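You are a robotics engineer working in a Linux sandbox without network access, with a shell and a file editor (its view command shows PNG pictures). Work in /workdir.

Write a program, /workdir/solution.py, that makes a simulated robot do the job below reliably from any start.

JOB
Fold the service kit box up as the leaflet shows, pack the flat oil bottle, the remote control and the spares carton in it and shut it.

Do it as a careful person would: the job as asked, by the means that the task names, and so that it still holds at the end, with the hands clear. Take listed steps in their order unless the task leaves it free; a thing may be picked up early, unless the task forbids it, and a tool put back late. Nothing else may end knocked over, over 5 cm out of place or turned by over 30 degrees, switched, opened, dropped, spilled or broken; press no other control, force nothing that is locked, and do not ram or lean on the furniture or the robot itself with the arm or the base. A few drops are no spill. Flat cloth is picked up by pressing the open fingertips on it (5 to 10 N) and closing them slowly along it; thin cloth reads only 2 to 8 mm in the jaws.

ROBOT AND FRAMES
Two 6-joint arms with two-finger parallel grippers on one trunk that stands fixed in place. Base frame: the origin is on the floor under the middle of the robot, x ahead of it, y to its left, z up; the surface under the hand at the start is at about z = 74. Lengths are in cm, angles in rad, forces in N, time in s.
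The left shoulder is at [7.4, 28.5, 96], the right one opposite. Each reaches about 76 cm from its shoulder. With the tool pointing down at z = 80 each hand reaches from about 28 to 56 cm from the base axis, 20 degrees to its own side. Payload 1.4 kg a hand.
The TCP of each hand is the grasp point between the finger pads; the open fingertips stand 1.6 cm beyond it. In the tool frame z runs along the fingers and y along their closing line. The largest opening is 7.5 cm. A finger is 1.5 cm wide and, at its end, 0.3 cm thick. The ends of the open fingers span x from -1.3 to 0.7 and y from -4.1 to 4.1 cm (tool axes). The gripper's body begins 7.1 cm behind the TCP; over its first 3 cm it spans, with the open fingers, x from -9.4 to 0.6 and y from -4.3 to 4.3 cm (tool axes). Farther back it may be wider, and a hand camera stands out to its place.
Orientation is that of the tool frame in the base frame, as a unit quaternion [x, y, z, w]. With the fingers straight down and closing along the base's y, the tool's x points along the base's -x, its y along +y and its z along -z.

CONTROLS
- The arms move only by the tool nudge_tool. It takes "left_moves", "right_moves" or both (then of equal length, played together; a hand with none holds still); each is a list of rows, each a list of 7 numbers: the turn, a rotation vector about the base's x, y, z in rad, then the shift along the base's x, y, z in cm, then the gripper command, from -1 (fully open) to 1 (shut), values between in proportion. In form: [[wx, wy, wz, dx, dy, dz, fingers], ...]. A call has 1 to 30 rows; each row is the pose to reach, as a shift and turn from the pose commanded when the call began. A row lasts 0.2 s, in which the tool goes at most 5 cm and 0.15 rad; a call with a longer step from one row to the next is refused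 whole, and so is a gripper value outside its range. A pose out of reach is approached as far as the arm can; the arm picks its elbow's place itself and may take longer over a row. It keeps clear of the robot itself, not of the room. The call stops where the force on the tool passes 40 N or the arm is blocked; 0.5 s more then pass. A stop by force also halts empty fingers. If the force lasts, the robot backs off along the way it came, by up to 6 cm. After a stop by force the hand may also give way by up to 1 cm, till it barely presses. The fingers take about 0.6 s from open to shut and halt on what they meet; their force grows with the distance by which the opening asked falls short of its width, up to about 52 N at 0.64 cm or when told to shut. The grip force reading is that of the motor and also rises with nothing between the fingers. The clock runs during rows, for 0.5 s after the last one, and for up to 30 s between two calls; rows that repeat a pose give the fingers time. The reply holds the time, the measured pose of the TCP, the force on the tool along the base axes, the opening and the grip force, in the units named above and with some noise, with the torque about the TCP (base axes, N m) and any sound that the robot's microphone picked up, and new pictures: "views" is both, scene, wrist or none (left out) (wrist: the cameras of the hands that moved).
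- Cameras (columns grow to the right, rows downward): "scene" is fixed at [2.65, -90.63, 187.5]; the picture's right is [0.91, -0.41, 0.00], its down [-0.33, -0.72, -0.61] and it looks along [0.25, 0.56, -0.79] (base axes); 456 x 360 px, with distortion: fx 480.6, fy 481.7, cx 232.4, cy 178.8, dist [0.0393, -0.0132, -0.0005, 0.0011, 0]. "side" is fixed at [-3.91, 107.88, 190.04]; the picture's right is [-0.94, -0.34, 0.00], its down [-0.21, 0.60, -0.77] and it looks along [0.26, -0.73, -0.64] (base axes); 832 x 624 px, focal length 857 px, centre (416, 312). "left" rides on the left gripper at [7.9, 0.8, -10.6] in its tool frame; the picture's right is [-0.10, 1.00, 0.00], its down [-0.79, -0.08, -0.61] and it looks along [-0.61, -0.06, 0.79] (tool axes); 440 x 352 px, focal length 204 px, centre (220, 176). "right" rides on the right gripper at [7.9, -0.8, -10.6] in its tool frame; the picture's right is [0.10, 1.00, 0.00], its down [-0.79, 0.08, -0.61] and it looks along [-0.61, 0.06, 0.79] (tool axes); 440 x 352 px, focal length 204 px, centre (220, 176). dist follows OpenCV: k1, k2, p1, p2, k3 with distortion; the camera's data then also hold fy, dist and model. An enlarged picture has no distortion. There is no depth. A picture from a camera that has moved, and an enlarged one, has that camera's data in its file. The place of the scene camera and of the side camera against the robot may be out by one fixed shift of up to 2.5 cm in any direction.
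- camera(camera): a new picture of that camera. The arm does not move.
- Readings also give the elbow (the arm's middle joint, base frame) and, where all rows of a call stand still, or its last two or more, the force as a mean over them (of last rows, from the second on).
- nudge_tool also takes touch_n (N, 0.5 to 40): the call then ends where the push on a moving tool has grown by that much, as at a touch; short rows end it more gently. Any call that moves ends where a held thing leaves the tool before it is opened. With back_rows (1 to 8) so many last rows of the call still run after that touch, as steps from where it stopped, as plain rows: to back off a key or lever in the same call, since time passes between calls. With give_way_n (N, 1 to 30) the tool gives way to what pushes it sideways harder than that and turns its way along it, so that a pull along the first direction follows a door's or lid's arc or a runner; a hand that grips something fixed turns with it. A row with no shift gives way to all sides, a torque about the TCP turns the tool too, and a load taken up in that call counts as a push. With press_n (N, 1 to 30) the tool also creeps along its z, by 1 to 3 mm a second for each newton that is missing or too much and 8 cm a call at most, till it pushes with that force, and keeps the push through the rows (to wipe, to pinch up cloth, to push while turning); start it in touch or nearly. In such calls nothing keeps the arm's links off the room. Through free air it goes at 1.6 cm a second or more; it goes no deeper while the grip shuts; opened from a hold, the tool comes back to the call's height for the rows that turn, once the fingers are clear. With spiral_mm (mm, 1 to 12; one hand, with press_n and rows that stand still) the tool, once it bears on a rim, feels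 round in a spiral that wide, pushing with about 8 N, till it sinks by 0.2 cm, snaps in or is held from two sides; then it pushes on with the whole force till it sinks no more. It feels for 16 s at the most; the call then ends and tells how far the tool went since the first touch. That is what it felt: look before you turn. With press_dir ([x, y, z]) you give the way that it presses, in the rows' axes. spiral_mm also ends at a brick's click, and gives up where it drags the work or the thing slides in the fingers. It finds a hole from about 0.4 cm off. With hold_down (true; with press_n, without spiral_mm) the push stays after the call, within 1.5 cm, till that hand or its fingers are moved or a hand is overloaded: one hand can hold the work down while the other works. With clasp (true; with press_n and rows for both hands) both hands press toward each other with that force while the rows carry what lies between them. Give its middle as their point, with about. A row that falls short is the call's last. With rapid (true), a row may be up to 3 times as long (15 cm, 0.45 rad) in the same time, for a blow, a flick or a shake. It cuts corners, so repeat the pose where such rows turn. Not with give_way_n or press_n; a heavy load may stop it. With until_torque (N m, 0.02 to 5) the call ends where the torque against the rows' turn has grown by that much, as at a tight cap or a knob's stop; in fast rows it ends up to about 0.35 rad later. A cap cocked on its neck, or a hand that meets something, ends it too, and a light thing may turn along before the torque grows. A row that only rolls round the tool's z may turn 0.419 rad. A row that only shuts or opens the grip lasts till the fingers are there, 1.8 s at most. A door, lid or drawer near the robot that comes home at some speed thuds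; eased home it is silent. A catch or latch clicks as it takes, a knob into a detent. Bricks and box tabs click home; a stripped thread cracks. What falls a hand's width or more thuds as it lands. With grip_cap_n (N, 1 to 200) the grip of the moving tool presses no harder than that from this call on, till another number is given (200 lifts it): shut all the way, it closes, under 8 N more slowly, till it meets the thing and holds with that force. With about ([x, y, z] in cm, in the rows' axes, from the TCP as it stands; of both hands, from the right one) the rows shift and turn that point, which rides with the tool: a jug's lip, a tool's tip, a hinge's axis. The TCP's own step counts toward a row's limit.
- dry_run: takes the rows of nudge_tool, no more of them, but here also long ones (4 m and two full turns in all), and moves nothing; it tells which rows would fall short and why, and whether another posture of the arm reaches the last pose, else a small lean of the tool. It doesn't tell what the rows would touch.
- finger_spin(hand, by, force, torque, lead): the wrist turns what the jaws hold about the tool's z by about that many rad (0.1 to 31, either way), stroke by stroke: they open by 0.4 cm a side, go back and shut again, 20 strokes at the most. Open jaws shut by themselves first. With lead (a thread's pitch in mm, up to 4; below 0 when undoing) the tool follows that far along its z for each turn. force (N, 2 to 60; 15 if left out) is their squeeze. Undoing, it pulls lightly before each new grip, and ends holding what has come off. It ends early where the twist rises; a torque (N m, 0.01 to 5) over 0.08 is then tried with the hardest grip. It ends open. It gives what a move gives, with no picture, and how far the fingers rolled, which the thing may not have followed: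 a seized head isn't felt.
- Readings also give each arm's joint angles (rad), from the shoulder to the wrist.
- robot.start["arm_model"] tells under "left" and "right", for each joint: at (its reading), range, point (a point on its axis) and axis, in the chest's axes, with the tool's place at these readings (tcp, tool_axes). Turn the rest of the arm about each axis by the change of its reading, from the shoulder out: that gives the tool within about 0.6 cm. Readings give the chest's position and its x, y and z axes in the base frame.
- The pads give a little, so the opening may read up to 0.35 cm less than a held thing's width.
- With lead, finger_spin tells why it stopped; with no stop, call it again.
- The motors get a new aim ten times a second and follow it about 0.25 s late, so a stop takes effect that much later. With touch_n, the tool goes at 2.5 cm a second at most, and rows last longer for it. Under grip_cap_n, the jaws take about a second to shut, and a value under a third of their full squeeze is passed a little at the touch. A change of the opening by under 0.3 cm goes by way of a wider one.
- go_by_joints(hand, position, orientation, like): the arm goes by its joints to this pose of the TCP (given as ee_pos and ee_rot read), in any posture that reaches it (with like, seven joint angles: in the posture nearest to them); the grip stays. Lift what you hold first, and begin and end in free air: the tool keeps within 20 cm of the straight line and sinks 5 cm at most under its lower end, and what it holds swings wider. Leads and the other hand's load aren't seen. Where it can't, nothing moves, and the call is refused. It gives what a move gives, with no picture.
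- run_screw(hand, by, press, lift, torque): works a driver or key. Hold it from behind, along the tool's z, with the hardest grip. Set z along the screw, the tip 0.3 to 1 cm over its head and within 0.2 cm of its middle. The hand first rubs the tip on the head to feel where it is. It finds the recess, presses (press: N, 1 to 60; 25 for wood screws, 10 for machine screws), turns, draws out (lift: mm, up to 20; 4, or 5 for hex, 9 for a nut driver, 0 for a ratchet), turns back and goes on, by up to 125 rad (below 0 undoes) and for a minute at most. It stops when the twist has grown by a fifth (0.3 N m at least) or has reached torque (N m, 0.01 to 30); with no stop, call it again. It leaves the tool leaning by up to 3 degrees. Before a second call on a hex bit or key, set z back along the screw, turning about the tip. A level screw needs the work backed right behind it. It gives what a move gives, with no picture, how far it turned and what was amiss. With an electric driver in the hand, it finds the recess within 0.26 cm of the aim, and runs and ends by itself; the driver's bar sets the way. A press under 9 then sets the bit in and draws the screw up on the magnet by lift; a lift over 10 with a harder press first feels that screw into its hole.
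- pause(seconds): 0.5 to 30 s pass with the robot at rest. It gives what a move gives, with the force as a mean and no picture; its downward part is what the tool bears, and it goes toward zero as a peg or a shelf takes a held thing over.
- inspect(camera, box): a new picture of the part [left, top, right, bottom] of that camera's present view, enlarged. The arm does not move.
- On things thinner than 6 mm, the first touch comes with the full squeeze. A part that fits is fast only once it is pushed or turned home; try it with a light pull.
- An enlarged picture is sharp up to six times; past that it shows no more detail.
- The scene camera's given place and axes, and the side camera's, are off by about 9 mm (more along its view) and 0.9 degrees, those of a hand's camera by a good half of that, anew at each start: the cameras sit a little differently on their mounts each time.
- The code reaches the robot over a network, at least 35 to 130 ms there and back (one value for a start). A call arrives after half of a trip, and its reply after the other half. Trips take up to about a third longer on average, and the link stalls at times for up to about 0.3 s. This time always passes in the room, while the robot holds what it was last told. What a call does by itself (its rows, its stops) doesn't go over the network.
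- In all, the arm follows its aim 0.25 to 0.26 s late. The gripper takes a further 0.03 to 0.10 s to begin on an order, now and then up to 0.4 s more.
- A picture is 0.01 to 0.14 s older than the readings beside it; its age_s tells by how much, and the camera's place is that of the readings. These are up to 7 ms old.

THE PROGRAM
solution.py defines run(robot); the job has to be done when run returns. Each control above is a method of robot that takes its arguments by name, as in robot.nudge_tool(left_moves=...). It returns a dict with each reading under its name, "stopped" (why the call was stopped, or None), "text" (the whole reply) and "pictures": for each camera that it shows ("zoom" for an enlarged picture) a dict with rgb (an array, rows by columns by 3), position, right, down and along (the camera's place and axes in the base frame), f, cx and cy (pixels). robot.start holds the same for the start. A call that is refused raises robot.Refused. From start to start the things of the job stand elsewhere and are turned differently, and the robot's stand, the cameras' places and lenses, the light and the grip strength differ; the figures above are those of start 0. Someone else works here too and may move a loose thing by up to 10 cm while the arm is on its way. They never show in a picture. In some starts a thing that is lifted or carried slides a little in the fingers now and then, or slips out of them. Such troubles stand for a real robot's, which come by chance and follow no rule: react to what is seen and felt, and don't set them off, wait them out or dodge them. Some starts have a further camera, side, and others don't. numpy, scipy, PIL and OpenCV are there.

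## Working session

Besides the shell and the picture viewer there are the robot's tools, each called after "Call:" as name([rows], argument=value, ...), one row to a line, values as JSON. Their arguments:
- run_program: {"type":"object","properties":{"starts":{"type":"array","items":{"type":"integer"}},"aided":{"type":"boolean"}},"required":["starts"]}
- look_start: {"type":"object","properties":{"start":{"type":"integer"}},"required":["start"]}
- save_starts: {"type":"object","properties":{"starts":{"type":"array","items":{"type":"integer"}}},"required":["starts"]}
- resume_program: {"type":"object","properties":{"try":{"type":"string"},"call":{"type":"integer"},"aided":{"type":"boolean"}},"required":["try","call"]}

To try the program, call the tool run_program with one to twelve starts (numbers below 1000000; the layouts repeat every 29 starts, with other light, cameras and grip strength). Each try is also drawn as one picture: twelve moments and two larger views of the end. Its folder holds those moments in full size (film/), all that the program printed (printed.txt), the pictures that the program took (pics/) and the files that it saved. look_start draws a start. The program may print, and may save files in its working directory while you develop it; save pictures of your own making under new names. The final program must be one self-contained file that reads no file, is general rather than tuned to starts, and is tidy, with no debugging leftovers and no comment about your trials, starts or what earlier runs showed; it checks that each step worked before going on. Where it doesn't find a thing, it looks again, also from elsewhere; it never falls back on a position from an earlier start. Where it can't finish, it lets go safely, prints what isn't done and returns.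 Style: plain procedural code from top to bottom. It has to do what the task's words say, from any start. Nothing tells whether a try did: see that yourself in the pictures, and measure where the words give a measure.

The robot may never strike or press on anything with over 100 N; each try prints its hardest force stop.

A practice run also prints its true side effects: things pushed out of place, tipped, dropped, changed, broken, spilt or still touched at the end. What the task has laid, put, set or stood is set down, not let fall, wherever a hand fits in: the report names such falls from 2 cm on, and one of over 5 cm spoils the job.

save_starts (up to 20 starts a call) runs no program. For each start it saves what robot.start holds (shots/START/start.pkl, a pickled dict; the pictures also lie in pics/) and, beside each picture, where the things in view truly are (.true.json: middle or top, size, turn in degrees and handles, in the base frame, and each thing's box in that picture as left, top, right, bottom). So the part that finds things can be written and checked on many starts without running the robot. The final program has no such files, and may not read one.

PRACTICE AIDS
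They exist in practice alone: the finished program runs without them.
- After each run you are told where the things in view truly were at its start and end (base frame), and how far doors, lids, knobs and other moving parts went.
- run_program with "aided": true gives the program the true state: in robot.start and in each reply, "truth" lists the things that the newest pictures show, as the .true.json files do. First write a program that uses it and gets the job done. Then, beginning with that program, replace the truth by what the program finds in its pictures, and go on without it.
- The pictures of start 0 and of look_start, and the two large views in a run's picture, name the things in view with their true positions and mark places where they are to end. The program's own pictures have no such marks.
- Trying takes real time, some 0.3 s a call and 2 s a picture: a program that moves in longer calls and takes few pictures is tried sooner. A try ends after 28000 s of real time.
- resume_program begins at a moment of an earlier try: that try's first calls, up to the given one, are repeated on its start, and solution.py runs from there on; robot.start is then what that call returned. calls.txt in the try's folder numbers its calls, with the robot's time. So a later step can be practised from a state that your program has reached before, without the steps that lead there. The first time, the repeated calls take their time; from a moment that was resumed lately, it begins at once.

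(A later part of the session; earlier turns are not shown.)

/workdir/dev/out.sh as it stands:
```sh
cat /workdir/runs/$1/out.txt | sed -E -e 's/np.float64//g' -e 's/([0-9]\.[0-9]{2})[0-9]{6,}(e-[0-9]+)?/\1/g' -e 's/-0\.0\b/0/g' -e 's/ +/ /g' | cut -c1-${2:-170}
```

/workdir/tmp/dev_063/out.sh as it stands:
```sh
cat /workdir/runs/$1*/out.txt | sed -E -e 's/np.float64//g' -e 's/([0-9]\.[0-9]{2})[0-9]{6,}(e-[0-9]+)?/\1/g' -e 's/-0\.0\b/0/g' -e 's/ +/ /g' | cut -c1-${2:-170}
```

```bash
cd /workdir; cat dev/p2_see.py; cat dev/d0.py dev/e0.py dev/build.py
```

```text
# ---------------------------------------------------------------- seeing

MAP_X, MAP_Y = np.arange(10, 90, 0.5), np.arange(-70, 62, 0.5)
FINGERTIP = vec(0.47, 3.9, 1.57)
# How far a hand's joint readings and its camera's mount may be out; and, from picture to picture,
# how far the joints wander and by how many pixels the blur makes the card grow.
ARM_DOUBT = vec(0.012, 0.02, 0.025, 0.04, 0.04, 0.04, 0.5, 0.25, 0.5, 0.007, 0.007, 0.005)
PLAY = vec(0.001, 0.0015, 0.002, 0.0025, 0.002, 0.0025, 0.3)


def start_estimates(start):
    S['est'] = {'box': np.zeros(3), 'table': vec(74), 'left': np.zeros(12), 'right': np.zeros(12),
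                **{name: np.zeros(1) for name in CREASES}}
    S.update(mount={}, items={}, felt={}, dip={}, shifts=0, breaks=0, far=np.full(len(MAP_Y), 200.0))
    for hand in HANDS:
        R = Rotation.from_quat(start[hand + '_ee_rot']).as_matrix()
        pic = start['pictures'][hand]
        S['mount'][hand] = (R.T @ (vec(*pic['position']) - start[hand + '_ee_pos']),
                            R.T @ np.column_stack([pic['right'], pic['down'], pic['along']]))


def mount(hand, est):
    at, axes = S['mount'][hand]
    return at + est[hand][6:9], turn(est[hand][9:]) @ axes


def camera_pose(view, est, play=None):
    hand, play = view['hand'], view['play'] if play is None else play
    p, R = chain(hand, view['q'] + est[hand][:6] + play[:6])[:2]
    at, axes = mount(hand, est)
    return p + R @ at, R @ axes


def project(view, pose, points):
    local = (points - pose[0]) @ pose[1]
    return view['f'] * local[..., :2] / np.maximum(local[..., 2:], 0.5) + view['centre']


def sample(image, pixels, order=1, **args):
    return map_coordinates(image, [pixels[..., 1], pixels[..., 0]], order=order, **args)


def fill(image, pixels, value):
    cv2.fillPoly(image, [np.int32(np.clip(pixels, -9000, 9000) * 16)], value, cv2.LINE_8, 4)


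def ramp(value, low, high):
    """-1 at low and beyond it, 1 at high and beyond it."""
    return np.clip(2 * (value - low) / (high - low) - 1, -1, 1)


def take_view(hand, pic):
    """A hand's picture with what is needed to place its camera. Light, warmth (red over blue) and green are
    logarithms; they are 0 for a grey, as the gripper is, that is as bright as the blue mat."""
    view = {'hand': hand, 'q': link_angles(hand), 'play': np.zeros(7), 'rgb': pic['rgb'], 'f': pic['f'],
            'centre': vec(pic['cx'], pic['cy']) - 0.5}
    rgb = cv2.GaussianBlur(pic['rgb'].astype(np.float32), (0, 0), 0.6) + 2
    rgb /= rgb[290:330, 150:290].mean((0, 1))
    red, green, blue = np.log(rgb).transpose(2, 0, 1)
    view.update(warm=red - blue, green=green - (red + blue) / 2, light=(red + green + blue) / 3)
    mat = (np.abs(view['warm'] + 0.25) < 0.12) & (np.abs(view['green'] - 0.02) < 0.07) & (view['light'] > 0.9)
    view['light'] -= np.median(view['light'][mat]) if mat.sum() > 500 else 1.5
    view['brown'] = (rgb[..., 0] - rgb[..., 2]) / np.exp(np.median(np.log(rgb[..., 1]) - view['light']))
    fingers, half = np.zeros(mat.shape, np.uint8), S['reply'][hand + '_grip_width'] / 2
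    fingers[262:] = 1
    slices = [[(x, y, TIP - h) for x in (0.6, -0.5 - 0.87 * h) for y in (half, half + thick)]
              for h, thick in ((0, 0.25), (2, 0.55), (4.5, 1.5), (7, 2.2), (9, 2.3))]
    for a, b, sign in [(a, b, sign) for a, b in zip(slices, slices[1:]) for sign in (1, -1)]:
        pixels = project(view, mount(hand, S['est']), np.array(a + b) * (1, sign, 1))
        fill(fingers, cv2.convexHull(np.float32(pixels))[:, 0], 1)
    view['clear'] = 1 - cv2.dilate(fingers, None, iterations=3)
    return view


def climb(score, x, steps, halvings):
    """Go uphill from x, one unknown at a time, in ever smaller steps."""
    best = score(x)
    for size in 0.5 ** np.arange(halvings + 1):
        for _ in range(8):
            before = best
            for step in np.r_[np.diag(steps), -np.diag(steps)] * size:
                value = score(x + step)
                if value > best:
                    best, x = value, x + step
            if best == before:
                break
    return best, x


def paint(view, pose, frames):
    """A picture of the box's model, three times enlarged, in which each panel shows its number plus one;
    and for each such number how bright the panel should be: 1 if it faces up, -1 if it stands."""
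    image = np.zeros([3 * n for n in view['warm'].shape], np.uint8)
    corners = [outline @ R.T + t for outline, (R, t) in zip(OUTLINES, frames)]
    for k in np.argsort([c[:, 2].mean() for c in corners]):
        fill(image, 3 * project(view, pose, corners[k]) + 1, int(k) + 1)
    return image, ramp(vec(0, *[R[2, 2] * np.sign(R[:, 2] @ (pose[0] - t)) for R, t in frames]), 0.3, 0.9)


def cover(views, est):
    """How well the model covers the card in the pictures, and is bright and dark where that is."""
    frames, total = list(panel_frames(est).values()), 0
    for view in views:
        if 'card' not in view:
            card = ramp(view['warm'], 0.1, 0.33) * view['clear'] * ((view['light'] > -1) | (view['warm'] > 0.2))
            view['card'] = np.dstack([card, (card > 0) * ramp(view['light'], -0.65, -0.3)])[::2, ::2].reshape(-1, 2)
        image, bright = paint(view, camera_pose(view, est), frames)
        image = image[1::6, 1::6].ravel()
        card, light = view['card'][image > 0].T
        total += card.sum() + 0.3 * light @ bright[image[image > 0]]
    return total


def edge_frames(est):
    frames = list(panel_frames(est).values())
    return frames, np.array([f[0] for f in frames])[EDGE_PANEL], np.array([f[1] for f in frames])[EDGE_PANEL]


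def match_edges(view, est, play, reach):
    """For the outline points that should show, against the bench or against card in another light, the place nearby
    where the picture has such an edge. Returns their numbers, places on the blank, pixels, the edges' normals and
    whether they are against the bench; and how many points find their edge on the spot, less those that don't."""
    pose = camera_pose(view, est, play)
    frames, R, t = edge_frames(est)
    image, bright = paint(view, pose, frames)
    seen_at = lambda points: project(view, pose, np.einsum('nij,nj->ni', R, points) + t)
    at = seen_at(EDGE_POINT)
    along = seen_at(EDGE_POINT + 0.1 * cross(Z, EDGE_OUT)) - at
    normal = np.c_[-along[:, 1], along[:, 0]] / (np.linalg.norm(along, axis=1)[:, None] + 1e-9)
    normal *= np.sign(((seen_at(EDGE_POINT + 0.1 * EDGE_OUT) - at) * normal).sum(1))[:, None]
    within, beyond = (sample(image, 3 * (at + d * normal) + 1, 0) for d in (-1, 1.5))
    contrast = bright[EDGE_PANEL + 1] - bright[beyond]
    k = np.flatnonzero((within == EDGE_PANEL + 1) & ((beyond == 0) | (np.abs(contrast) > 1)) & (sample(view['clear'], at, 0) > 0))
    # A cut face that is in sight is dark: it belongs to a dark panel's picture, but only half to a bright one's.
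    sight = np.einsum('nji,nj->ni', R, pose[0] - t) - EDGE_POINT
    face = np.where((sight * EDGE_OUT).sum(1) > 0, np.where(bright[EDGE_PANEL + 1] > 0, 0, -1), 1) * np.sign(sight[:, 2])
    points = EDGE_POINT + np.outer(face, Z) * CARD / 2
    outer, normal, offsets = beyond[k] == 0, normal[k], np.arange(-reach - 1, reach + 1.01, 0.25)
    line = seen_at(points)[k, None] + normal[:, None] * offsets[:, None]
    values = np.where(outer[:, None], sample(view['brown'], line, mode='nearest'),
                      0.6 * np.sign(contrast[k, None]) * np.exp(sample(view['light'], line, mode='nearest')))
    drop = (values[:, :-8] - values[:, 8:]) * sample(view['clear'], line, 0)[:, 4:-4]
    best = drop.argmax(1)
    good = (drop.max(1) > 0.08) & (best > 0) & (best < drop.shape[1] - 1)
    votes = good * np.exp(-0.35 * (offsets[best + 4] - outer * play[6]) ** 2) - np.where(outer, 0.4, 0.15)
    return (k[good], points[k[good]], line[good, best[good] + 4], normal[good], outer[good]), votes


def adjust(views, doubt, reaches, play_doubt, extra=None):
    """Fit the estimates named in doubt (name: standard deviations), and each view's play, to the edges in the views.
    Returns for each view the share of the outline points that agree."""
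    prior, names = S['est'], list(doubt)
    scale = np.concatenate([doubt[n] for n in names] + [play_doubt] * len(views))
    cuts = np.cumsum([len(doubt[n]) for n in names])

    def unpack(x):
        parts = np.split(x * scale, cuts)
        return {**prior, **{n: prior[n] + d for n, d in zip(names, parts)}}, parts[-1].reshape(-1, 7)

    def errors(x, only=None):
        est, plays = unpack(x)
        _, R, t = edge_frames(est)
        out = []
        for i, (view, play, (k, points, pixels, normal, outer)) in enumerate(zip(views, plays, matches)):
            if only in (None, i):
                seen = project(view, camera_pose(view, est, play), np.einsum('nij,nj->ni', R[k], points) + t[k])
            out.append(((seen - pixels) * normal).sum(1) + outer * play[6] if only in (None, i) else now[i])
        return out + [extra(est) if extra else np.zeros(0)]

    x = np.r_[np.zeros(cuts[-1]), np.concatenate([view['play'] / play_doubt for view in views])]
    for reach in reaches:
        est, plays = unpack(x)
        matches, votes = zip(*[match_edges(view, est, play, reach) for view, play in zip(views, plays)])
        now = errors(x)
        e = np.concatenate(now)
        J = np.column_stack([np.concatenate(errors(x + 1e-3 * d, (k - cuts[-1]) // 7 if k >= cuts[-1] else None)) - e
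                             for k, d in enumerate(np.eye(len(x)))]) / 1e-3
        noise, edge, dx = max(0.5, reach / 5), np.arange(len(e)) < len(e) - len(now[-1]), np.zeros(len(x))
        for _ in range(6):
            weight = np.where(edge, 0.2 / (noise ** 2 + (e + J @ dx) ** 2), 1)
            dx = -np.linalg.solve(J.T @ (J * weight[:, None]) + np.eye(len(x)), J.T @ (weight * e) + x)
        x = x + dx
    S['est'], plays = unpack(x)
    for view, play in zip(views, plays):
        view['play'] = play
    return np.array([(v > 0).sum() / (len(v) + 10) for v in votes])


def find_fingertips(hand, views):
    """Pixels of the two open fingertips, from pictures with different things behind them."""
    grey = np.median([v['rgb'].astype(np.float32).mean(2) for v in views], 0)
    found = []
    for sign in (-1, 1):
        u, v = np.int32(project(views[0], S['mount'][hand], FINGERTIP * vec(1, sign, 1)))
        patch = cv2.resize(grey[v - 16:v + 24, u - 20:u + 20], None, fx=5, fy=5, interpolation=cv2.INTER_CUBIC)
        dark = (patch < (np.percentile(patch[-40:], 15) + np.median(patch[:60])) / 2).astype(np.uint8)
        labels = cv2.connectedComponents(cv2.morphologyEx(dark, cv2.MORPH_OPEN, np.ones((7, 7))))[1]
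        rows, cols = np.nonzero(labels == np.bincount(labels[-1][labels[-1] > 0], minlength=2).argmax())
        top = rows.min()
        found.append(vec(u - 20 + (cols[rows < top + 8].mean() - 2) / 5, v - 16 + (top - 2.5) / 5))
    return np.array(found)


def calibrate(views):
    """Joint offsets, camera mounts and the blank's place from pictures of the flat blank."""
    tips = {h: find_fingertips(h, [v for v in views if v['hand'] == h]) for h in HANDS}

    def tip_errors(est):
        both = np.array([FINGERTIP * vec(1, -1, 1), FINGERTIP])
        return np.concatenate([(project(views[0], mount(h, est), both) - tips[h]).ravel() / 0.4 for h in HANDS])

    doubt = {'box': vec(2.5, 2.5, 0.07), 'table': vec(0.3), 'left': ARM_DOUBT, 'right': ARM_DOUBT}
    return adjust(views, doubt, (36, 28, 22, 16, 12, 8, 5, 3, 2), PLAY, tip_errors)


# The panels that a step bends together, and angles (degrees) at which it may have left them.
OUTCOMES = {name: ([name], [[a] for a in range(0, 111, 5)]) for name in CREASES}
OUTCOMES['front'] = (['front', 'top', 'inner'], [(0, 0, 0), (0, 10, 0), (0, 20, 0), (20, 10, 0), (32, 12, 3), (42, 12, 5), (52, 33, 70),
                                                 (50, 33, 25), (55, 45, 40), (75, 60, 50), (90, 79, 100)])
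OUTCOMES['lid'] = (['back', 'lid', 'flap'], [(*pair, flap) for flap in (45, 65, 87) for pair in
                                             ((0, 0), (12, 0), (24, 0), (40, 0), (50, 20), (52, 42), (65, 60), (80, 75), (89, 92))])
OUTCOMES[None] = ([], [])


def track(views, name):
    """Bring the box's place and its creases' angles up to date; name is the panel that was last worked on.
    Returns for each view the share of the outline that is where it should be."""
    worked, outcomes = OUTCOMES[name]
    if name in ('side+', 'side-') and angle('ear' + name[-1]) < 30:
        worked = [name, 'ear' + name[-1], 'rear' + name[-1]]
        outcomes = [(a, ear, ear) for a in range(0, 101, 5) for ear in (0, -14, -30) if a > 50 or not ear]
    now = vec(*map(angle, worked))
    doubt = {n: vec(DEG * (5 if angle(n) > 3 or 'ear' in n and angle('side' + n[-1]) > 30 else 0.3)) for n in CREASES}
    doubt['box'] = vec(0.6, 0.6, 0.03)

    def score(angles):
        est = with_angles(dict(zip(worked, angles)))
        return cover(views, est) + 4 * sum(match_edges(view, est, view['play'], 2)[1].sum() for view in views)

    for size, reaches in ((3, (9, 6, 4, 3)), (0.75, (6, 4, 3, 2))):
        box = climb(lambda box: cover(views, {**S['est'], 'box': box}), S['est']['box'], size * vec(1, 1, 0.05), 3)[1]
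        S['est'] = {**S['est'], 'box': box}
        adjust(views, {'box': doubt['box']}, reaches, 2 * PLAY)
        if worked:
            first = max([now] + [vec(*outcome) for outcome in outcomes], key=score)
            steps = vec(*[4 if n in ('top', 'lid') else 8 for n in worked])
            now = climb(lambda angles: score(angles) - 3 * (((angles - first) / steps) ** 2).sum(), first, steps, 1)[1]
            expect(dict(zip(worked, now)))
    return adjust(views, {**doubt, **{n: vec(DEG * (2 if n == 'top' else 6)) for n in worked}}, (4, 3, 2.5, 2), 2 * PLAY)


def from_above(view, image, height=0.0):
    """A picture laid out over the map of the bench, at a height above it; 0 where nothing is seen."""
    cells = np.stack(np.meshgrid(MAP_X, MAP_Y, S['est']['table'] + height, indexing='ij'), -1)[:, :, 0]
    return sample(np.float32(image * view['clear']), project(view, camera_pose(view, S['est']), cells))


def peak(values):
    i, j = np.unravel_index(values.argmax(), values.shape)
    return vec(MAP_X[i], MAP_Y[j])


def find_blank(views):
    """The flat blank's place: the largest patch of card, turned the way in which the outline fits it best."""
    card = sum(from_above(view, ramp(view['warm'], 0.22, 0.36)) for view in views)
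    middle, start, found = peak(cv2.GaussianBlur(card, (0, 0), 14)), S['est'], []
    place = lambda x: {**start, 'box': np.r_[x[:2] - 6 * turn(Z, x[2])[:2, 1], x[2]]}
    for half in (0, np.pi):
        score = lambda x: cover(views, place(x))
        x = max((np.r_[middle, half + a] for a in np.arange(-1.5, 1.6, 0.25)), key=score)
        S['est'] = place(climb(score, x, vec(4, 4, 0.12), 2)[1])
        agree = adjust([dict(view) for view in views], {'box': vec(2, 2, 0.05), 'left': ARM_DOUBT, 'right': ARM_DOUBT},
< truncated lines 275-293 >
...share(lambda warm, green, light: (np.abs(warm + 0.25) < 0.13) & (np.abs(green - 0.02) < 0.08) & (light > -0.7))
    green = share(lambda warm, green, light: (np.abs(warm + 0.15) < 0.15) & (np.abs(green - 0.19) < 0.1) & (light > -0.9))
    brown = share(lambda warm, green, light: (np.abs(warm - 0.35) < 0.2) & (np.abs(green - 0.05) < 0.08) & (light > -0.5))
    white = share(lambda warm, green, light: (np.abs(warm - 0.02) < 0.12) & (np.abs(green) < 0.08) & (light > -0.3))
    front = first_along_x(cv2.erode(np.uint8(blue + green > 0.45), None, iterations=2) > 0) - 1
    front = front[(np.abs(MAP_Y) < 45) & (front < front.min() + 6)]
    S['edge'] = np.percentile(front, 35)
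    leaflet = (white > 0.55) & (cv2.blur(white, (25, 25), anchor=(12, 0)) > 0.45) & (MAP_X[:, None] > S['edge'] + 15)
    far = first_along_x(leaflet)
    far[green[np.minimum(np.searchsorted(MAP_X, far), len(MAP_X)) - 6, np.arange(len(far))] > 0.5] = 200
    S['far'] = minimum_filter(median_filter(np.where(np.abs(MAP_Y) < 45, far, 200), 13), 13)
    S['free'] = (blue + green + brown > 0.6) & (MAP_X[:, None] > S['edge'] + 1) & (MAP_X[:, None] < S['far'] - 2)


# name: width, length, height, the length of its plain body, how far from that body's middle it has a green patch
# (below 0: a red one), and its place in the box
ITEMS = {'oil bottle': (3.8, 10.7, 2.0, 7.5, 1.6, (-5.9, 0)),
         'remote control': (3.6, 9.6, 1.7, 9.6, -3.1, (5.9, 0)),
         'spares carton': (4.4, 6.6, 2.0, 6.6, 0, (0, 3))}


def colour_of(name, view):
    """1 where a picture has the colour of a thing (white, black or blue), and -1 where it hasn't."""
    warm, green, light = view['warm'], view['green'], view['light']
    tests = {'oil bottle': [ramp(np.abs(warm - 0.02), 0.21, 0.11), ramp(light, -0.75, -0.4), ramp(green, 0.16, 0.08)],
             'remote control': [ramp(light, -0.25, -0.65), ramp(warm, 0.35, 0.15), ramp(warm, -0.6, -0.35)],
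             'spares carton': [ramp(warm, -0.33, -0.6)]}
    return np.min(tests[name], 0) * view['clear']


def find_item(name, views, near=None, least=0.4):
    """A thing's pose (x, y, turn) from the view that shows it best; None if it fits less well than asked."""
    width, length, height, body, mark, _ = ITEMS[name]
    grid = np.stack(np.meshgrid(*[np.arange(-8, 8.1, 0.25)] * 2, [0], indexing='ij'), -1)[:, :, 0]

    def stencil(points, slant=np.zeros(3)):
        """Weights that sum to 0.5 over the body, seen at a slant, and to -0.5 over a band round it."""
        out = np.min([(np.abs(points + share * slant)[..., :2] - (width / 2, body / 2)).max(-1) for share in (-0.5, 0, 0.5)], 0)
        weights = np.tanh(-out / 0.5) * (out < 1.8)
        return weights / 2 / np.where(weights > 0, weights[weights > 0].sum(), -weights[weights < 0].sum())

    def read(image, pose, points, z):
        return sample(image, project(view, camera, points @ turn(Z, pose[2]).T + vec(*pose[:2], S['est']['table'][0] + z)))

    allowed = (MAP_X[:, None] > S['edge']) & (MAP_X[:, None] < S['far'] + 3)
    if near is not None:
        allowed &= np.hypot(MAP_X[:, None] - near[0], MAP_Y - near[1]) < 14
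    turns, best = np.arange(0, np.pi, np.pi / 12), (least, None)
    for view in views:
        colour, camera = colour_of(name, view), camera_pose(view, S['est'])
        flat = from_above(view, colour, height / 2)
        fits = np.max([cv2.filter2D(flat, -1, stencil(grid[::2, ::2] @ turn(Z, a))) for a in turns], 0) * allowed
        while fits.max() > 0.75 * least:
            x, y = peak(fits)
            fits *= np.hypot(MAP_X[:, None] - x, MAP_Y - y) > 6
            sight = vec(x, y, S['est']['table'][0]) - camera[0]
            score = lambda pose: (stencil(grid, height * sight @ turn(Z, pose[2]) / sight[2]) * read(colour, pose, grid, height / 2)).sum()
            fit, pose = climb(score, max((vec(x, y, a) for a in turns), key=score), vec(0.4, 0.4, 0.1), 3)
            ends = [np.sign(mark) * read(view['green'], pose, grid[30:35, 30:35] + way * mark * Y, height).mean() for way in (1, -1)]
            fit *= np.interp(min(np.ptp(ends), max(ends)), (0.02, 0.07), (0.4, 1)) if mark else 1
            fit *= 0.7 - 0.3 * unit(sight)[2]
            pose[:2] += np.sign(ends[0] - ends[1]) * (length - body) / 2 * turn(Z, pose[2])[:2, 1]
            best = max(best, (fit, pose), key=lambda f: f[0])
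    return best[1]

# ======== development harness
import pickle, time, traceback, base64
LOG = []
MOCK = False
V = 'wrist'
LAST = 'wrist'
TRIES = 3
AID = True
_call = call
def call(name, **args):
    r = _call(name, **args)
    S['n'] = S.get('n', 0) + 1
    rec = {k: v for k, v in r.items() if k not in ('pictures', 'text')}
    rec['pics'] = {c: {a: b for a, b in p.items() if a != 'rgb'} for c, p in (r.get('pictures') or {}).items()}
    if not MOCK:
        for c, p in (r.get('pictures') or {}).items():
            cv2.imwrite('c%03d_%s.png' % (S['n'], c), p['rgb'][:, :, ::-1])
        LOG.append((S['n'], name, args, rec, pickle.dumps({k: v for k, v in S.items() if k not in ('robot', 'reply', 'views', 'scene', 'free', 'T') and not k.startswith('_')})))
    T = things(r); S.setdefault('T', {}).update(T)
    if r.get('stopped'): say('STOP', r['stopped'][:110])
    snd = [l for l in r['text'].split('\n') if l and name == 'nudge_tool' and not l.startswith(('left_', 'right_', 'chest', 'time_s')) and 'joints allow' not in l and 'stops so far' not in l and not r.get('stopped')]
    if snd: say('NOTE', snd)
    return r
_take_view = take_view
def take_view(camera, pic):
    v = _take_view(camera, pic) if 'rgb' in pic else {'hand': camera}
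    v['n'] = S.get('n', 0)
    return v
def note(kind, **data):
    if not MOCK: LOG.append((S.get('n', 0), kind, data, {}, pickle.dumps({k: v for k, v in S.items() if k not in ('robot', 'reply', 'views', 'scene', 'free') and not k.startswith('_')})))
def ids(views): return [(v['n'], v['hand']) for v in views]
def say(*a):
    with open('out.txt', 'a') as f: f.write('[%d] ' % S.get('n', 0) + ' '.join(str(np.round(x, 2)) if isinstance(x, (np.ndarray, float)) else str(tuple(round(float(y), 2) if isinstance(y, float) else y for y in x)) if isinstance(x, (tuple, list)) else str(x) for x in a) + '\n')
NAMES = {'left side': 'side-', 'right side': 'side+', 'left front ear': 'ear-', 'right front ear': 'ear+', 'left back ear': 'rear-', 'right back ear': 'rear+', 'front wall': 'front', 'wall top': 'top', 'inner wall': 'inner', 'back wall': 'back', 'lid': 'lid', 'lid flap': 'flap', 'left lid wing': 'wing-', 'right lid wing': 'wing+', 'flat oil bottle': 'oil bottle'}
def things(r):
    out = {}
    for x in r.get('truth') or []:
        n = x['name'].replace('service kit ', '').replace('box ', '')
        if NAMES.get(n, n) in PANELS or NAMES.get(n, n) in ITEMS or n == 'box': out[NAMES.get(n, n)] = x
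    return out
def true_box(T):
    b = T['box']; a = np.radians(b['yaw']); num = []
    for n in ('front', 'back'):
        if n in T: num.append((vec(*T[n]['pivot']) - b['centre']) * (1 if n == 'back' else -1))
    for n in ('side+', 'side-'):
        if n in T: num.append(turn(Z, np.pi / 2) @ (vec(*T[n]['pivot']) - b['centre']) * (1 if n == 'side+' else -1))
    if num:
        d = np.sum(num, 0); a2 = np.arctan2(-d[0], d[1]); a += np.clip((a2 - a + np.pi) % (2 * np.pi) - np.pi, -.009, .009)
    return vec(*b['centre'][:2], a)
def hinges(r, T=None):
    T = T or things(r); out = []
    for n in CREASES + ['box']:
        if n in T:
            t = '%s=%.0f' % (n, T[n]['now']) if n != 'box' else 'box %s %s t%s' % (T['box']['centre'], T['box']['yaw'], T['box']['tilt'])
            if t.replace('-0', '0') != S.setdefault('_h', {}).get(n, n + '=0'): out.append(t)
            S['_h'][n] = t.replace('-0', '0')
    return ' '.join(out)
def peek(tag='', rad=16):
    if MOCK or 'side' not in S['cams']: return
    p = S['cams']['side']; L = (on_box(0, 0, 3) - p['position']) @ np.column_stack([p['right'], p['down'], p['along']]); u, v = p['f'] * L[:2] / L[2] + [p['cx'], p['cy']]; s = p['f'] * rad / L[2]
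    r = call('inspect', camera='side', box=[int(max(0, u - s * 1.3)), int(max(0, v - s)), int(min(832, u + s * 1.3)), int(min(624, v + s))]); say(tag, 'peek', hinges(r))
def run(robot):
    np.set_printoptions(suppress=True, linewidth=200)
    try:
        if RESUME:
            S.update(pickle.loads(base64.b64decode(RESUME))); S['robot'] = robot; S['reply'] = robot.start
            S.setdefault('shifts', 0)
            if 'edge' in S: S['free'] = true_free()
        else:
            if not MOCK: pickle.dump({k: v for k, v in robot.start.items()}, open('start.pkl', 'wb'))
            S['cams'] = {c: {a: b for a, b in p.items() if a != 'rgb'} for c, p in robot.start['pictures'].items()}
            S['T'] = things(robot.start)
        main(robot)
    except Exception:
        say(traceback.format_exc())
    finally:
        say('END', S['reply']['time_s'])
        if not MOCK: pickle.dump(LOG, open('log.pkl', 'wb'))
def held(hold): return (S['_free'], *(box_frame()[1].T @ (hold['p'] - on_box(0, 0)))[:2], *hold['R'][:2, 2])
def trace(h, tag=''):
    if MOCK: return
    r = S['reply']; o, A = box_frame(); g = S['goal'][h]; R = hand_pose(h)[1]
    f = lambda v, k=1: ','.join('%.*f' % (k, x) for x in v)
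    z = A.T @ R[:, 2]; want = g['p'] + g['e'] * g['R'][:, 1]
    say(tag, h[0].upper(), f(A.T @ (want - o)), 'miss', f(A.T @ (fingertip(h) - want)), 'tilt', f(np.degrees(np.arctan2(z[:2], -z[2])), 0), 'w', r[h + '_grip_width'], '%.0fN' % r[h + '_finger_force'],
        'f', f(A.T @ g['f'], 0), 'F', f(A.T @ vec(*r.get(h + '_mean force', r[h + '_ft_force'])), 0), hinges(r))
LAYOUT = [(48.9, -0.1), (47.8, 7.6), (40.8, -7.7), (46.6, -1.6), (46.8, 1.0), (44.8, -10.8), (48.4, -14.9), (41.3, -7.9), (46.2, -12.2), (41.1, -7.5), (45.5, -19.4), (33.7, -17.7), (39.0, -18.0), (41.3, -12.5), (47.6, -1.7), (47.0, -3.3), (49.7, -14.3), (45.3, -8.2), (47.5, -9.7), (38.1, 8.0), (43.0, -7.5), (51.2, -11.6), (41.1, 8.3), (38.4, -16.5), (46.2, -6.3), (50.3, -16.5), (52.7, 5.4), (37.8, -1.9), (44.3, -2.1)]
EDGES = [23,23,21,25,34,23,25,21,22,19,27,18.5,17,28.5,25,31,27,28,29,24.5,23,33.5,24,18,30,22,31,17,25]
FEET = [(70,-2,72,-34),(66,-8,76,26),(56,36,65,-4),(71,29,73,-12),(76,4,80,36),(68,27,72,-12),(66,-26,70,12),(60,-30,72,5),(69,-38,69,5),(64,15,66,-24),(72,20,78,-20),(53,14,67,-25),(59,27,65,-15),(72,22,74,-22),(66,23,73,-15),(71,15,77,-30),(70,20,76,-20),(73,6,73,-32),(70,-7,72,30),(63,-30,72,8),(62,31,73,-8),(71,17,79,-22),(63,21,69,-12),(55,-22,60,20),(70,-22,78,15),(65,10,66,-28),(72,11,76,-28),(60,18,70,-14),(66,0,74,35)]
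def gauged(b):
    g, at = S['gauge'], S['anchor']
    return np.r_[(turn(Z, g[2]) @ vec(*(b[:2] - at[:2]), 0))[:2] + at[:2] + g[:2], b[2] + g[2]]
def true_free():
    x, y = np.meshgrid(MAP_X, MAP_Y, indexing='ij')
    return (x > S['edge'] + 1) & (x < S['far'][None] - 2) & (y > -48) & (y < 42) & ((y < 32) | (x < 42))
_find_blank, _map_bench, _find_item, _survey, _track = find_blank, map_bench, find_item, survey, track
def wrap(a, p=2 * np.pi): return (a + p / 2) % p - p / 2
def find_blank(views):
    note('find_blank', views=ids(views))
    ok = MOCK or _find_blank(views)
    if 'box' in S['T']:
        S['anchor'] = true_box(S['T']); S['gauge'] = np.zeros(3); S['anchor'][2] = S['est']['box'][2] + wrap(S['anchor'][2] - S['est']['box'][2])
        if MOCK: S['est']['box'] = S['anchor'].copy()
        S['lay'] = int(np.argmin(np.linalg.norm(np.array(LAYOUT) - S['anchor'][:2], axis=1)))
    say('blank', ok, S['est']['box'], S.get('anchor'))
    return ok
def survey():
    a = np.ones(1) if MOCK else _survey()
    if 'anchor' in S: S['gauge'] = S['est']['box'] - S['anchor']
    say('layout', S.get('lay'), 'gauge', S.get('gauge'), S['est']['table'], 'agree', a)
    return a
def map_bench(views):
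    note('map_bench', views=ids(views))
    if not MOCK: return _map_bench(views)
    S['edge'] = EDGES[S['lay']] + S['gauge'][0]; x0, y0, x1, y1 = FEET[S['lay']]
    ends = sorted([(y0, x0), (y1, x1)])
    S['far'] = np.where((MAP_Y > ends[0][0] - 2) & (MAP_Y < ends[1][0] + 2), np.interp(MAP_Y, *zip(*ends)), 200.0)
    S['free'] = true_free()
def find_item(name, views, near=None, least=0.4):
    note('find_item', name=name, views=ids(views), near=near)
    if MOCK and near is not None: return near.copy()
    if MOCK and S['items'].get(name) is not None: return S['items'][name]
    x = S['T'].get(name); b = x and gauged(vec(*x['centre'][:2], np.radians(x['yaw'])))
    if MOCK: return b
    f = _find_item(name, views, near, least)
    if x and f is not None:
        d = f - b; d[2] = wrap(d[2], np.pi); say('item', name, f, 'err', d, *(['z', x['centre'][2], 'tilt', x['tilt']] if x['tilt'] > 3 else []), 'WRONG' * bool(np.abs(d * (1, 1, 10)).max() > 2))
    else: say('item', name, f, 'true', b, 'NONE' * (f is None))
    return f
_draw_in = draw_in
def draw_in(name):
    if MOCK: was = S['items'][name].copy(); n0 = S['n']
    _draw_in(name)
    if MOCK:
        h = 'left' if was[1] > 0 else 'right'; S['items'][name] = was + (S['_drawn'] - np.r_[was[:2], 0]) * vec(1, 1, 0) + 2 * outward(h, S['_drawn'])
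_let_go = let_go
def let_go(hand):
    S['_drawn'] = S['goal'][hand]['p'].copy(); _let_go(hand)
def track(views, name):
    note('track', name=name, views=ids(views))
    if MOCK: return np.ones(1)
    a = _track(views, name); T = S['T']
    if 'box' not in T:
        say('SEEN t=%.0f' % S['reply']['time_s'], a, S['est']['box'], ' '.join('%s=%.0f' % (n, angle(n)) for n in CREASES if abs(angle(n)) > 2.5))
        return a
    b = gauged(true_box(T)); d = S['est']['box'] - b; d[2] = wrap(d[2])
    tol = lambda n: 5 if 'side' in n or 'wing' in n else 9 if 'ear' in n or n == 'front' else 16
    off = {n: T[n]['now'] for n in CREASES if n in T and abs(T[n]['now'] - angle(n)) > tol(n)}
    now = {n: round(T[n]['now']) for n in CREASES if n in T}; was = S.get('_was', {}); S['_was'] = now
    say('SEEN t=%.0f' % S['reply']['time_s'], a, S['est']['box'], 'err', d, *['TILT %s' % T['box']['tilt']] * (T['box']['tilt'] > 3),
        ' '.join('%s=%.0f/%.0f' % (n, v, angle(n)) for n, v in now.items() if abs(v - was.get(n, 0)) > 2 or n in off or n == name), *['WRONG', *off] * bool(off))
    return a
def main(robot):
    job(robot)
"""build.py exp.py [run_dir call]  -> solution.py"""
import sys,glob,pickle,base64
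src=''.join(open(f).read() for f in sorted(glob.glob('/workdir/dev/p[0-9]_*.py')))+open('/workdir/dev/d0.py').read()
res='None'
if len(sys.argv)>2:
    L=pickle.load(open(sys.argv[2]+'/log.pkl','rb')); n=int(sys.argv[3])
    off=L[-1][0]-int(open(sys.argv[2]+'/calls.txt').read().strip().split('\n')[-1].split()[0])
    st=pickle.loads([l for l in L if l[0]==n+off][0][4]); st['n']=n; print('offset',off,[l[1] for l in L if l[0]==n+off])
    res=repr(base64.b64encode(pickle.dumps(st)).decode())
src+='\nRESUME = '+res+'\n'+open(sys.argv[1]).read()
compile(src,'solution.py','exec')
open('/workdir/solution.py','w').write(src)
```

```bash
cd /workdir; cp -r dev tmp/dev_065; sh dev/out.sh 065_start12 210 | awk -F'[][]' '$2>=250' | grep -v "^$" | cut -c1-210 | head -150
```

```text
[252] R -2.0,-12.4,0.2 miss 0.6,0.3,0.2 tilt 3,2 w 7.38 0N f -0,5,-20 F 1,-0,18 
[253] dip -3.0 R -2.0,-12.3,0.3 miss 0.5,0,0.2 tilt 3,2 w 6.39 12N f -0,5,-20 F 0,-4,16 ear+=84 box [38.1, -11.4, 74.1] 0.0 t0
[254] R -2.0,-11.6,0.3 miss 0.5,0.6,-0.2 tilt 3,-28 w 4.68 0N f -0,5,-20 F -0,-5,14 top=4 inner=-1 box [38.1, -10.5, 74.2] 0.0 t0
[257] R -2.0,-11.6,7.3 miss 0.8,0.1,0.7 tilt 3,-10 w 7.47 0N f 0,0,0 F 0,-0,-1 box [38.2, -10.0, 74.2] 0.0 t0
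[259] SEEN t=665 [0.69 0.7 ] [ 37.94 -10.11 -0. ] err [-0.21 -0.03 -0. ] front=0/-2 top=4/10
[259] break inner right (-2, 0.1, -1) 20 30
[266] R -2.0,-12.4,-0.1 miss 0.4,0.2,0.6 tilt 5,2 w 7.38 0N f -0,5,-21 F 1,0,23 
[267] dip -3.6 R -2.0,-12.3,-0.1 miss 0.3,-0.3,0.5 tilt 5,2 w 6.15 13N f -0,5,-21 F 0,-4,21 top=5 inner=-0 side-=88 box [38.2, -10.5, 74.2] 0.0 t0
[268] R -2.0,-11.6,0 miss 0.3,-0.3,0.4 tilt 6,-29 w 5.61 8N f -0,5,-21 F -1,-7,19 top=27 inner=16 box [38.2, -10.5, 74.1] 0.0 t0
[271] R -2.0,-11.6,7.0 miss 0.7,0,0.5 tilt 5,-10 w 7.5 0N f 0,0,0 F 1,-0,-1 top=8 inner=1 box [38.1, -9.2, 74.2] 1.0 t0
[273] SEEN t=697 [0.67 0.69] [37.8 -9.38 0.01] err [-0.26 -0.1 -0. ] front=0/-1 top=8/14
[273] push front right (0, -0.2, 0.0, -1) hold (2.89, 0.0, 7.0, 0.04, -0.04)
[276] L 0.0,7.0,0.3 miss 0,-0.1,0.1 tilt 2,-2 w 0.0 42N f 0,0,-22 F 0,0,24 box [38.1, -9.2, 74.1] 1.0 t0
[282] R 0,-19.2,0.0 miss 0.4,0,0.3 tilt -0,12 w 6.51 0N f 0,0,-3 F 0,0,1 inner=2
[283] R 0.0,-18.2,0.6 miss 1.0,2.4,1.0 tilt 1,17 w 6.51 0N f 0,5,0 F -0,-0,-0 
[284] R 0,-16.1,4.6 miss 1.2,4.0,1.0 tilt 1,20 w 6.51 0N f 0,8,-1 F -0,-1,-1 
[285] R 0,-15.5,5.5 miss 1.1,3.8,0.8 tilt 1,20 w 6.51 0N f -0,7,-1 F 1,0,-1 
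[286] TROUBLE the right hand lost its touch
[295] SEEN t=749 [0.71 0.7 ] [37.84 -9.37 0.01] err [-0.22 -0.09 -0. ] front=0/-1
[295] break inner right (-2, 0.05, -1) 20 30
[302] R -2.0,-12.4,-0.1 miss 0.6,0.2,0.6 tilt 3,3 w 7.38 0N f 0,5,-21 F 1,1,24 box [38.1, -9.2, 74.2] 1.0 t0
[303] dip -4.2 R -2.0,-12.3,-0.1 miss 0.5,-0.3,0.6 tilt 3,3 w 5.94 12N f 0,5,-21 F 0,-4,21 box [38.1, -9.8, 74.2] 1.0 t0
[304] R -2.0,-11.6,-0.1 miss 0.6,-0.2,0.3 tilt 3,-30 w 4.8 17N f 0,5,-21 F -1,-8,16 top=29 inner=16 rear+=90 rear-=90 box [38.0, -9.1, 74.2] 1.0 t0
[307] R -2.0,-11.6,6.9 miss 0.7,0.1,0.6 tilt 3,-10 w 7.5 0N f 0,0,0 F -0,0,-1 top=10 inner=3 box [38.0, -8.4, 74.2] 1.0 t0
[309] SEEN t=781 [0.7 0.7] [37.77 -8.55 0.01] err [-0.2 -0.08 -0. ] front=0/1
[309] drag left ('side-', 0, 0, 0.0, -1)
[314] L -9.9,-2.3,2.2 miss 0.0,0.1,-0.1 tilt 0,0 w 0.24 32N f 0,0,0 F -1,3,0 side-=89 box [38.3, -10.6, 74.3] 1.0 t1
[319] SEEN t=808 [0.72 0.68] [ 37.99 -10.85 0.01] err [-0.26 -0.07 0. ] 
[319] push front right (0, -0.2, 0.0, -1) hold (2.86, 0.0, 7.0, 0.03, -0.04)
[322] L 0.0,7.0,0.3 miss 0,-0.3,0.1 tilt 2,-2 w 0.0 46N f 0,0,-22 F 0,1,24 box [38.3, -10.7, 74.1] 1.0 t0
[328] R 0.0,-18.2,0.0 miss 0.5,-0.1,0.4 tilt -0,11 w 6.51 0N f 0,0,-3 F -0,0,0 
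[329] R 0.0,-17.2,0.6 miss 0.9,2.4,1.1 tilt 0,17 w 6.51 0N f 0,5,0 F -0,-0,-1 
[330] R 0.0,-14.9,4.6 miss 1.1,3.9,1.0 tilt 1,20 w 6.51 0N f 0,8,-1 F 0,0,-1 
[331] R 0.0,-12.5,7.4 miss 1.2,2.7,0.8 tilt 1,18 w 6.51 0N f 0,5,-2 F -0,-0,-1 
[332] R 0.0,-10.1,8.6 miss 0.4,0.3,0.3 tilt -1,13 w 6.51 0N f -1,1,-3 F 0,-1,-0 
[333] R 0.0,-7.4,9.2 miss 0.2,-0.3,0.2 tilt -1,11 w 6.51 0N f -1,-0,-3 F -2,-0,-0 
[334] R 0.0,-6.0,9.2 miss 0.1,0.3,0.2 tilt -1,12 w 6.51 0N f -1,1,-4 F -2,-1,-1 
[335] R 0.0,-6.0,9.2 miss 0.1,0.3,0.1 tilt -1,12 w 6.51 0N f -1,1,-4 F -2,-1,0 
[336] R 0.0,-14.9,12.0 miss 0.8,0.0,0.7 tilt 1,12 w 6.51 0N f 0,0,0 F -0,0,-1 
[340] SEEN t=862 [0.72 0.69] [ 38.04 -10.86 0.01] err [-0.21 -0.08 0. ] front=0/-1
[340] push front right (0, -0.2, 0.0, -1) hold (2.86, 0, 7.0, 0.03, -0.04)
[343] L 0,7.0,0.3 miss -0.1,-0.2,0.1 tilt 2,-2 w 0.0 45N f 0,0,-22 F -0,0,24 
[349] R 0,-17.2,0.0 miss 0.7,0,0.7 tilt 0,11 w 6.48 0N f 0,0,-3 F 0,-1,2 top=3 inner=-0
[350] R 0,-16.2,0.8 miss 1.1,2.2,1.1 tilt 1,16 w 6.48 0N f -0,5,0 F -0,-0,-1 top=8 inner=2
[351] R 0,-13.9,4.8 miss 1.2,3.9,1.0 tilt 1,20 w 6.48 0N f 0,8,-1 F -1,-0,-0 
[352] R 0,-11.5,7.6 miss 1.2,2.6,0.8 tilt 1,17 w 6.48 0N f -0,5,-2 F -0,-0,-1 
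[353] R 0,-9.1,8.8 miss 0.6,0.3,0.5 tilt -0,13 w 6.48 0N f -0,1,-3 F -1,-1,-0 
[354] R 0,-6.4,9.4 miss 0.2,-0.3,0.0 tilt -1,11 w 6.48 0N f -1,-0,-4 F -1,-1,0 
[355] R 0,-5.0,9.4 miss 0,0.2,0.1 tilt -2,12 w 6.48 0N f -1,2,-4 F -3,-2,-1 
[356] R 0,-5.0,9.4 miss 0.0,0.3,0.1 tilt -1,12 w 6.48 0N f -1,1,-4 F -1,-2,-1 
[357] R 0,-13.9,12.3 miss 0.9,-0.1,0.8 tilt 0,12 w 6.48 0N f 0,0,0 F -1,2,0 
[361] SEEN t=917 [0.72 0.7 ] [ 38.02 -10.86 0.01] err [-0.23 -0.08 0. ] front=0/-1
[361] break inner right (-2, 0.05, -1) 20 30
[368] R -2.0,-12.4,-0.1 miss 0.7,0.1,0.6 tilt 3,3 w 7.35 0N f 0,5,-21 F 1,1,22 box [38.3, -10.7, 74.2] 1.0 t0
[369] dip -4.8 R -2.0,-12.3,-0.1 miss 0.7,-0.5,0.5 tilt 3,3 w 5.55 13N f 0,5,-21 F 0,-5,19 top=9 box [38.3, -11.2, 74.2] 1.0 t0
[374] R -2.0,-12.4,-0.1 miss 0.7,0.1,0.6 tilt 3,3 w 7.41 0N f 0,5,-21 F 1,2,23 top=8 box [38.3, -10.8, 74.2] 1.0 t0
[375] dip -4.0 R -2.0,-12.3,-0.1 miss 0.6,-0.4,0.5 tilt 3,3 w 5.85 12N f 0,5,-21 F 1,-4,20 top=9 inner=3 box [38.3, -11.3, 74.2] 1.0 t0
[376] R -2.0,-11.6,0 miss 0.7,-0.2,0.3 tilt 3,-29 w 4.89 5N f 0,5,-21 F -1,-7,18 top=30 inner=16 side-=88 box [38.3, -10.6, 74.2] 1.0 t0
[379] R -2.0,-11.6,7.0 miss 0.9,0,0.6 tilt 3,-10 w 7.47 0N f 0,0,0 F -1,-1,-1 top=10 inner=4 box [38.2, -9.7, 74.2] 1.0 t0
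[381] SEEN t=959 [0.68 0.7 ] [37.96 -9.82 0.01] err [-0.2 -0.04 0. ] front=0/0
[381] push front right (0, -0.2, 0.0, -1) hold (2.85, 0, 7.0, 0.03, -0.04)
[384] L 0,7.0,0.3 miss 0.1,-0.2,0.2 tilt 2,-2 w 0.0 45N f 0,0,-22 F -1,1,25 box [38.2, -9.7, 74.1] 1.0 t0
[390] R 0.0,-16.2,0.0 miss 0.8,0.0,0.7 tilt 1,11 w 6.51 1N f 0,0,-3 F -1,-1,2 top=4 inner=0
[391] R 0.0,-15.2,0.8 miss 1.2,2.4,1.0 tilt 1,16 w 6.51 0N f 0,5,0 F -0,-0,-1 top=9 inner=2
[392] R 0.0,-12.9,4.8 miss 1.4,3.9,1.0 tilt 1,20 w 6.51 0N f -0,8,-1 F 0,-1,-1 
[393] R 0.0,-10.5,7.5 miss 1.3,2.7,0.7 tilt 1,18 w 6.51 0N f 0,5,-2 F -0,-0,-1 
[394] R 0.0,-8.1,8.8 miss 0.6,0.5,0.4 tilt -0,13 w 6.51 0N f -1,1,-3 F 0,0,-0 
[395] R 0.0,-5.4,9.4 miss 0.1,-0.3,0.1 tilt -1,11 w 6.51 0N f -1,-0,-3 F -1,-1,-0 
[396] R 0.0,-4.0,9.4 miss 0.1,-0.5,0.1 tilt -1,11 w 6.48 0N f -1,1,-3 F -3,-4,-1 ear-=89
[397] R 0.0,-4.0,9.4 miss 0.1,-0.4,0.1 tilt -1,11 w 6.48 0N f -1,2,-4 F -1,-4,0 
[398] R 0.0,-12.9,12.2 miss 0.9,0,0.7 tilt 0,12 w 6.51 0N f 0,0,0 F 0,-0,-1 
[402] SEEN t=1013 [0.69 0.7 ] [38.01 -9.88 0.01] err [-0.14 -0.1 0. ] front=0/-0
[402] break inner right (-2, 0.05, -1) 20 30
[409] R -2.0,-12.4,-0.1 miss 0.8,0.2,0.5 tilt 3,2 w 7.41 0N f -0,5,-21 F 1,-1,21 
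[410] dip -3.2 R -2.0,-12.3,0 miss 0.8,-0.1,0.5 tilt 3,2 w 6.06 14N f -0,5,-21 F 0,-4,19 box [38.2, -10.2, 74.2] 1.0 t0
[411] R -2.0,-11.6,0 miss 0.9,0.1,0.3 tilt 4,-29 w 4.77 8N f -0,5,-21 F -2,-9,18 top=29 inner=16 box [38.1, -9.4, 74.2] 2.0 t0
[414] R -2.0,-11.6,7.0 miss 0.8,0.1,0.7 tilt 3,-10 w 7.5 0N f 0,0,0 F -0,-0,0 top=10 inner=4 box [38.1, -8.4, 74.2] 2.0 t0
[416] SEEN t=1046 [0.69 0.72] [37.81 -8.58 0.02] err [-0.25 -0.1 0. ] front=0/1
[416] STOPPED fold panel front did not work
[420] END 1051.5
```

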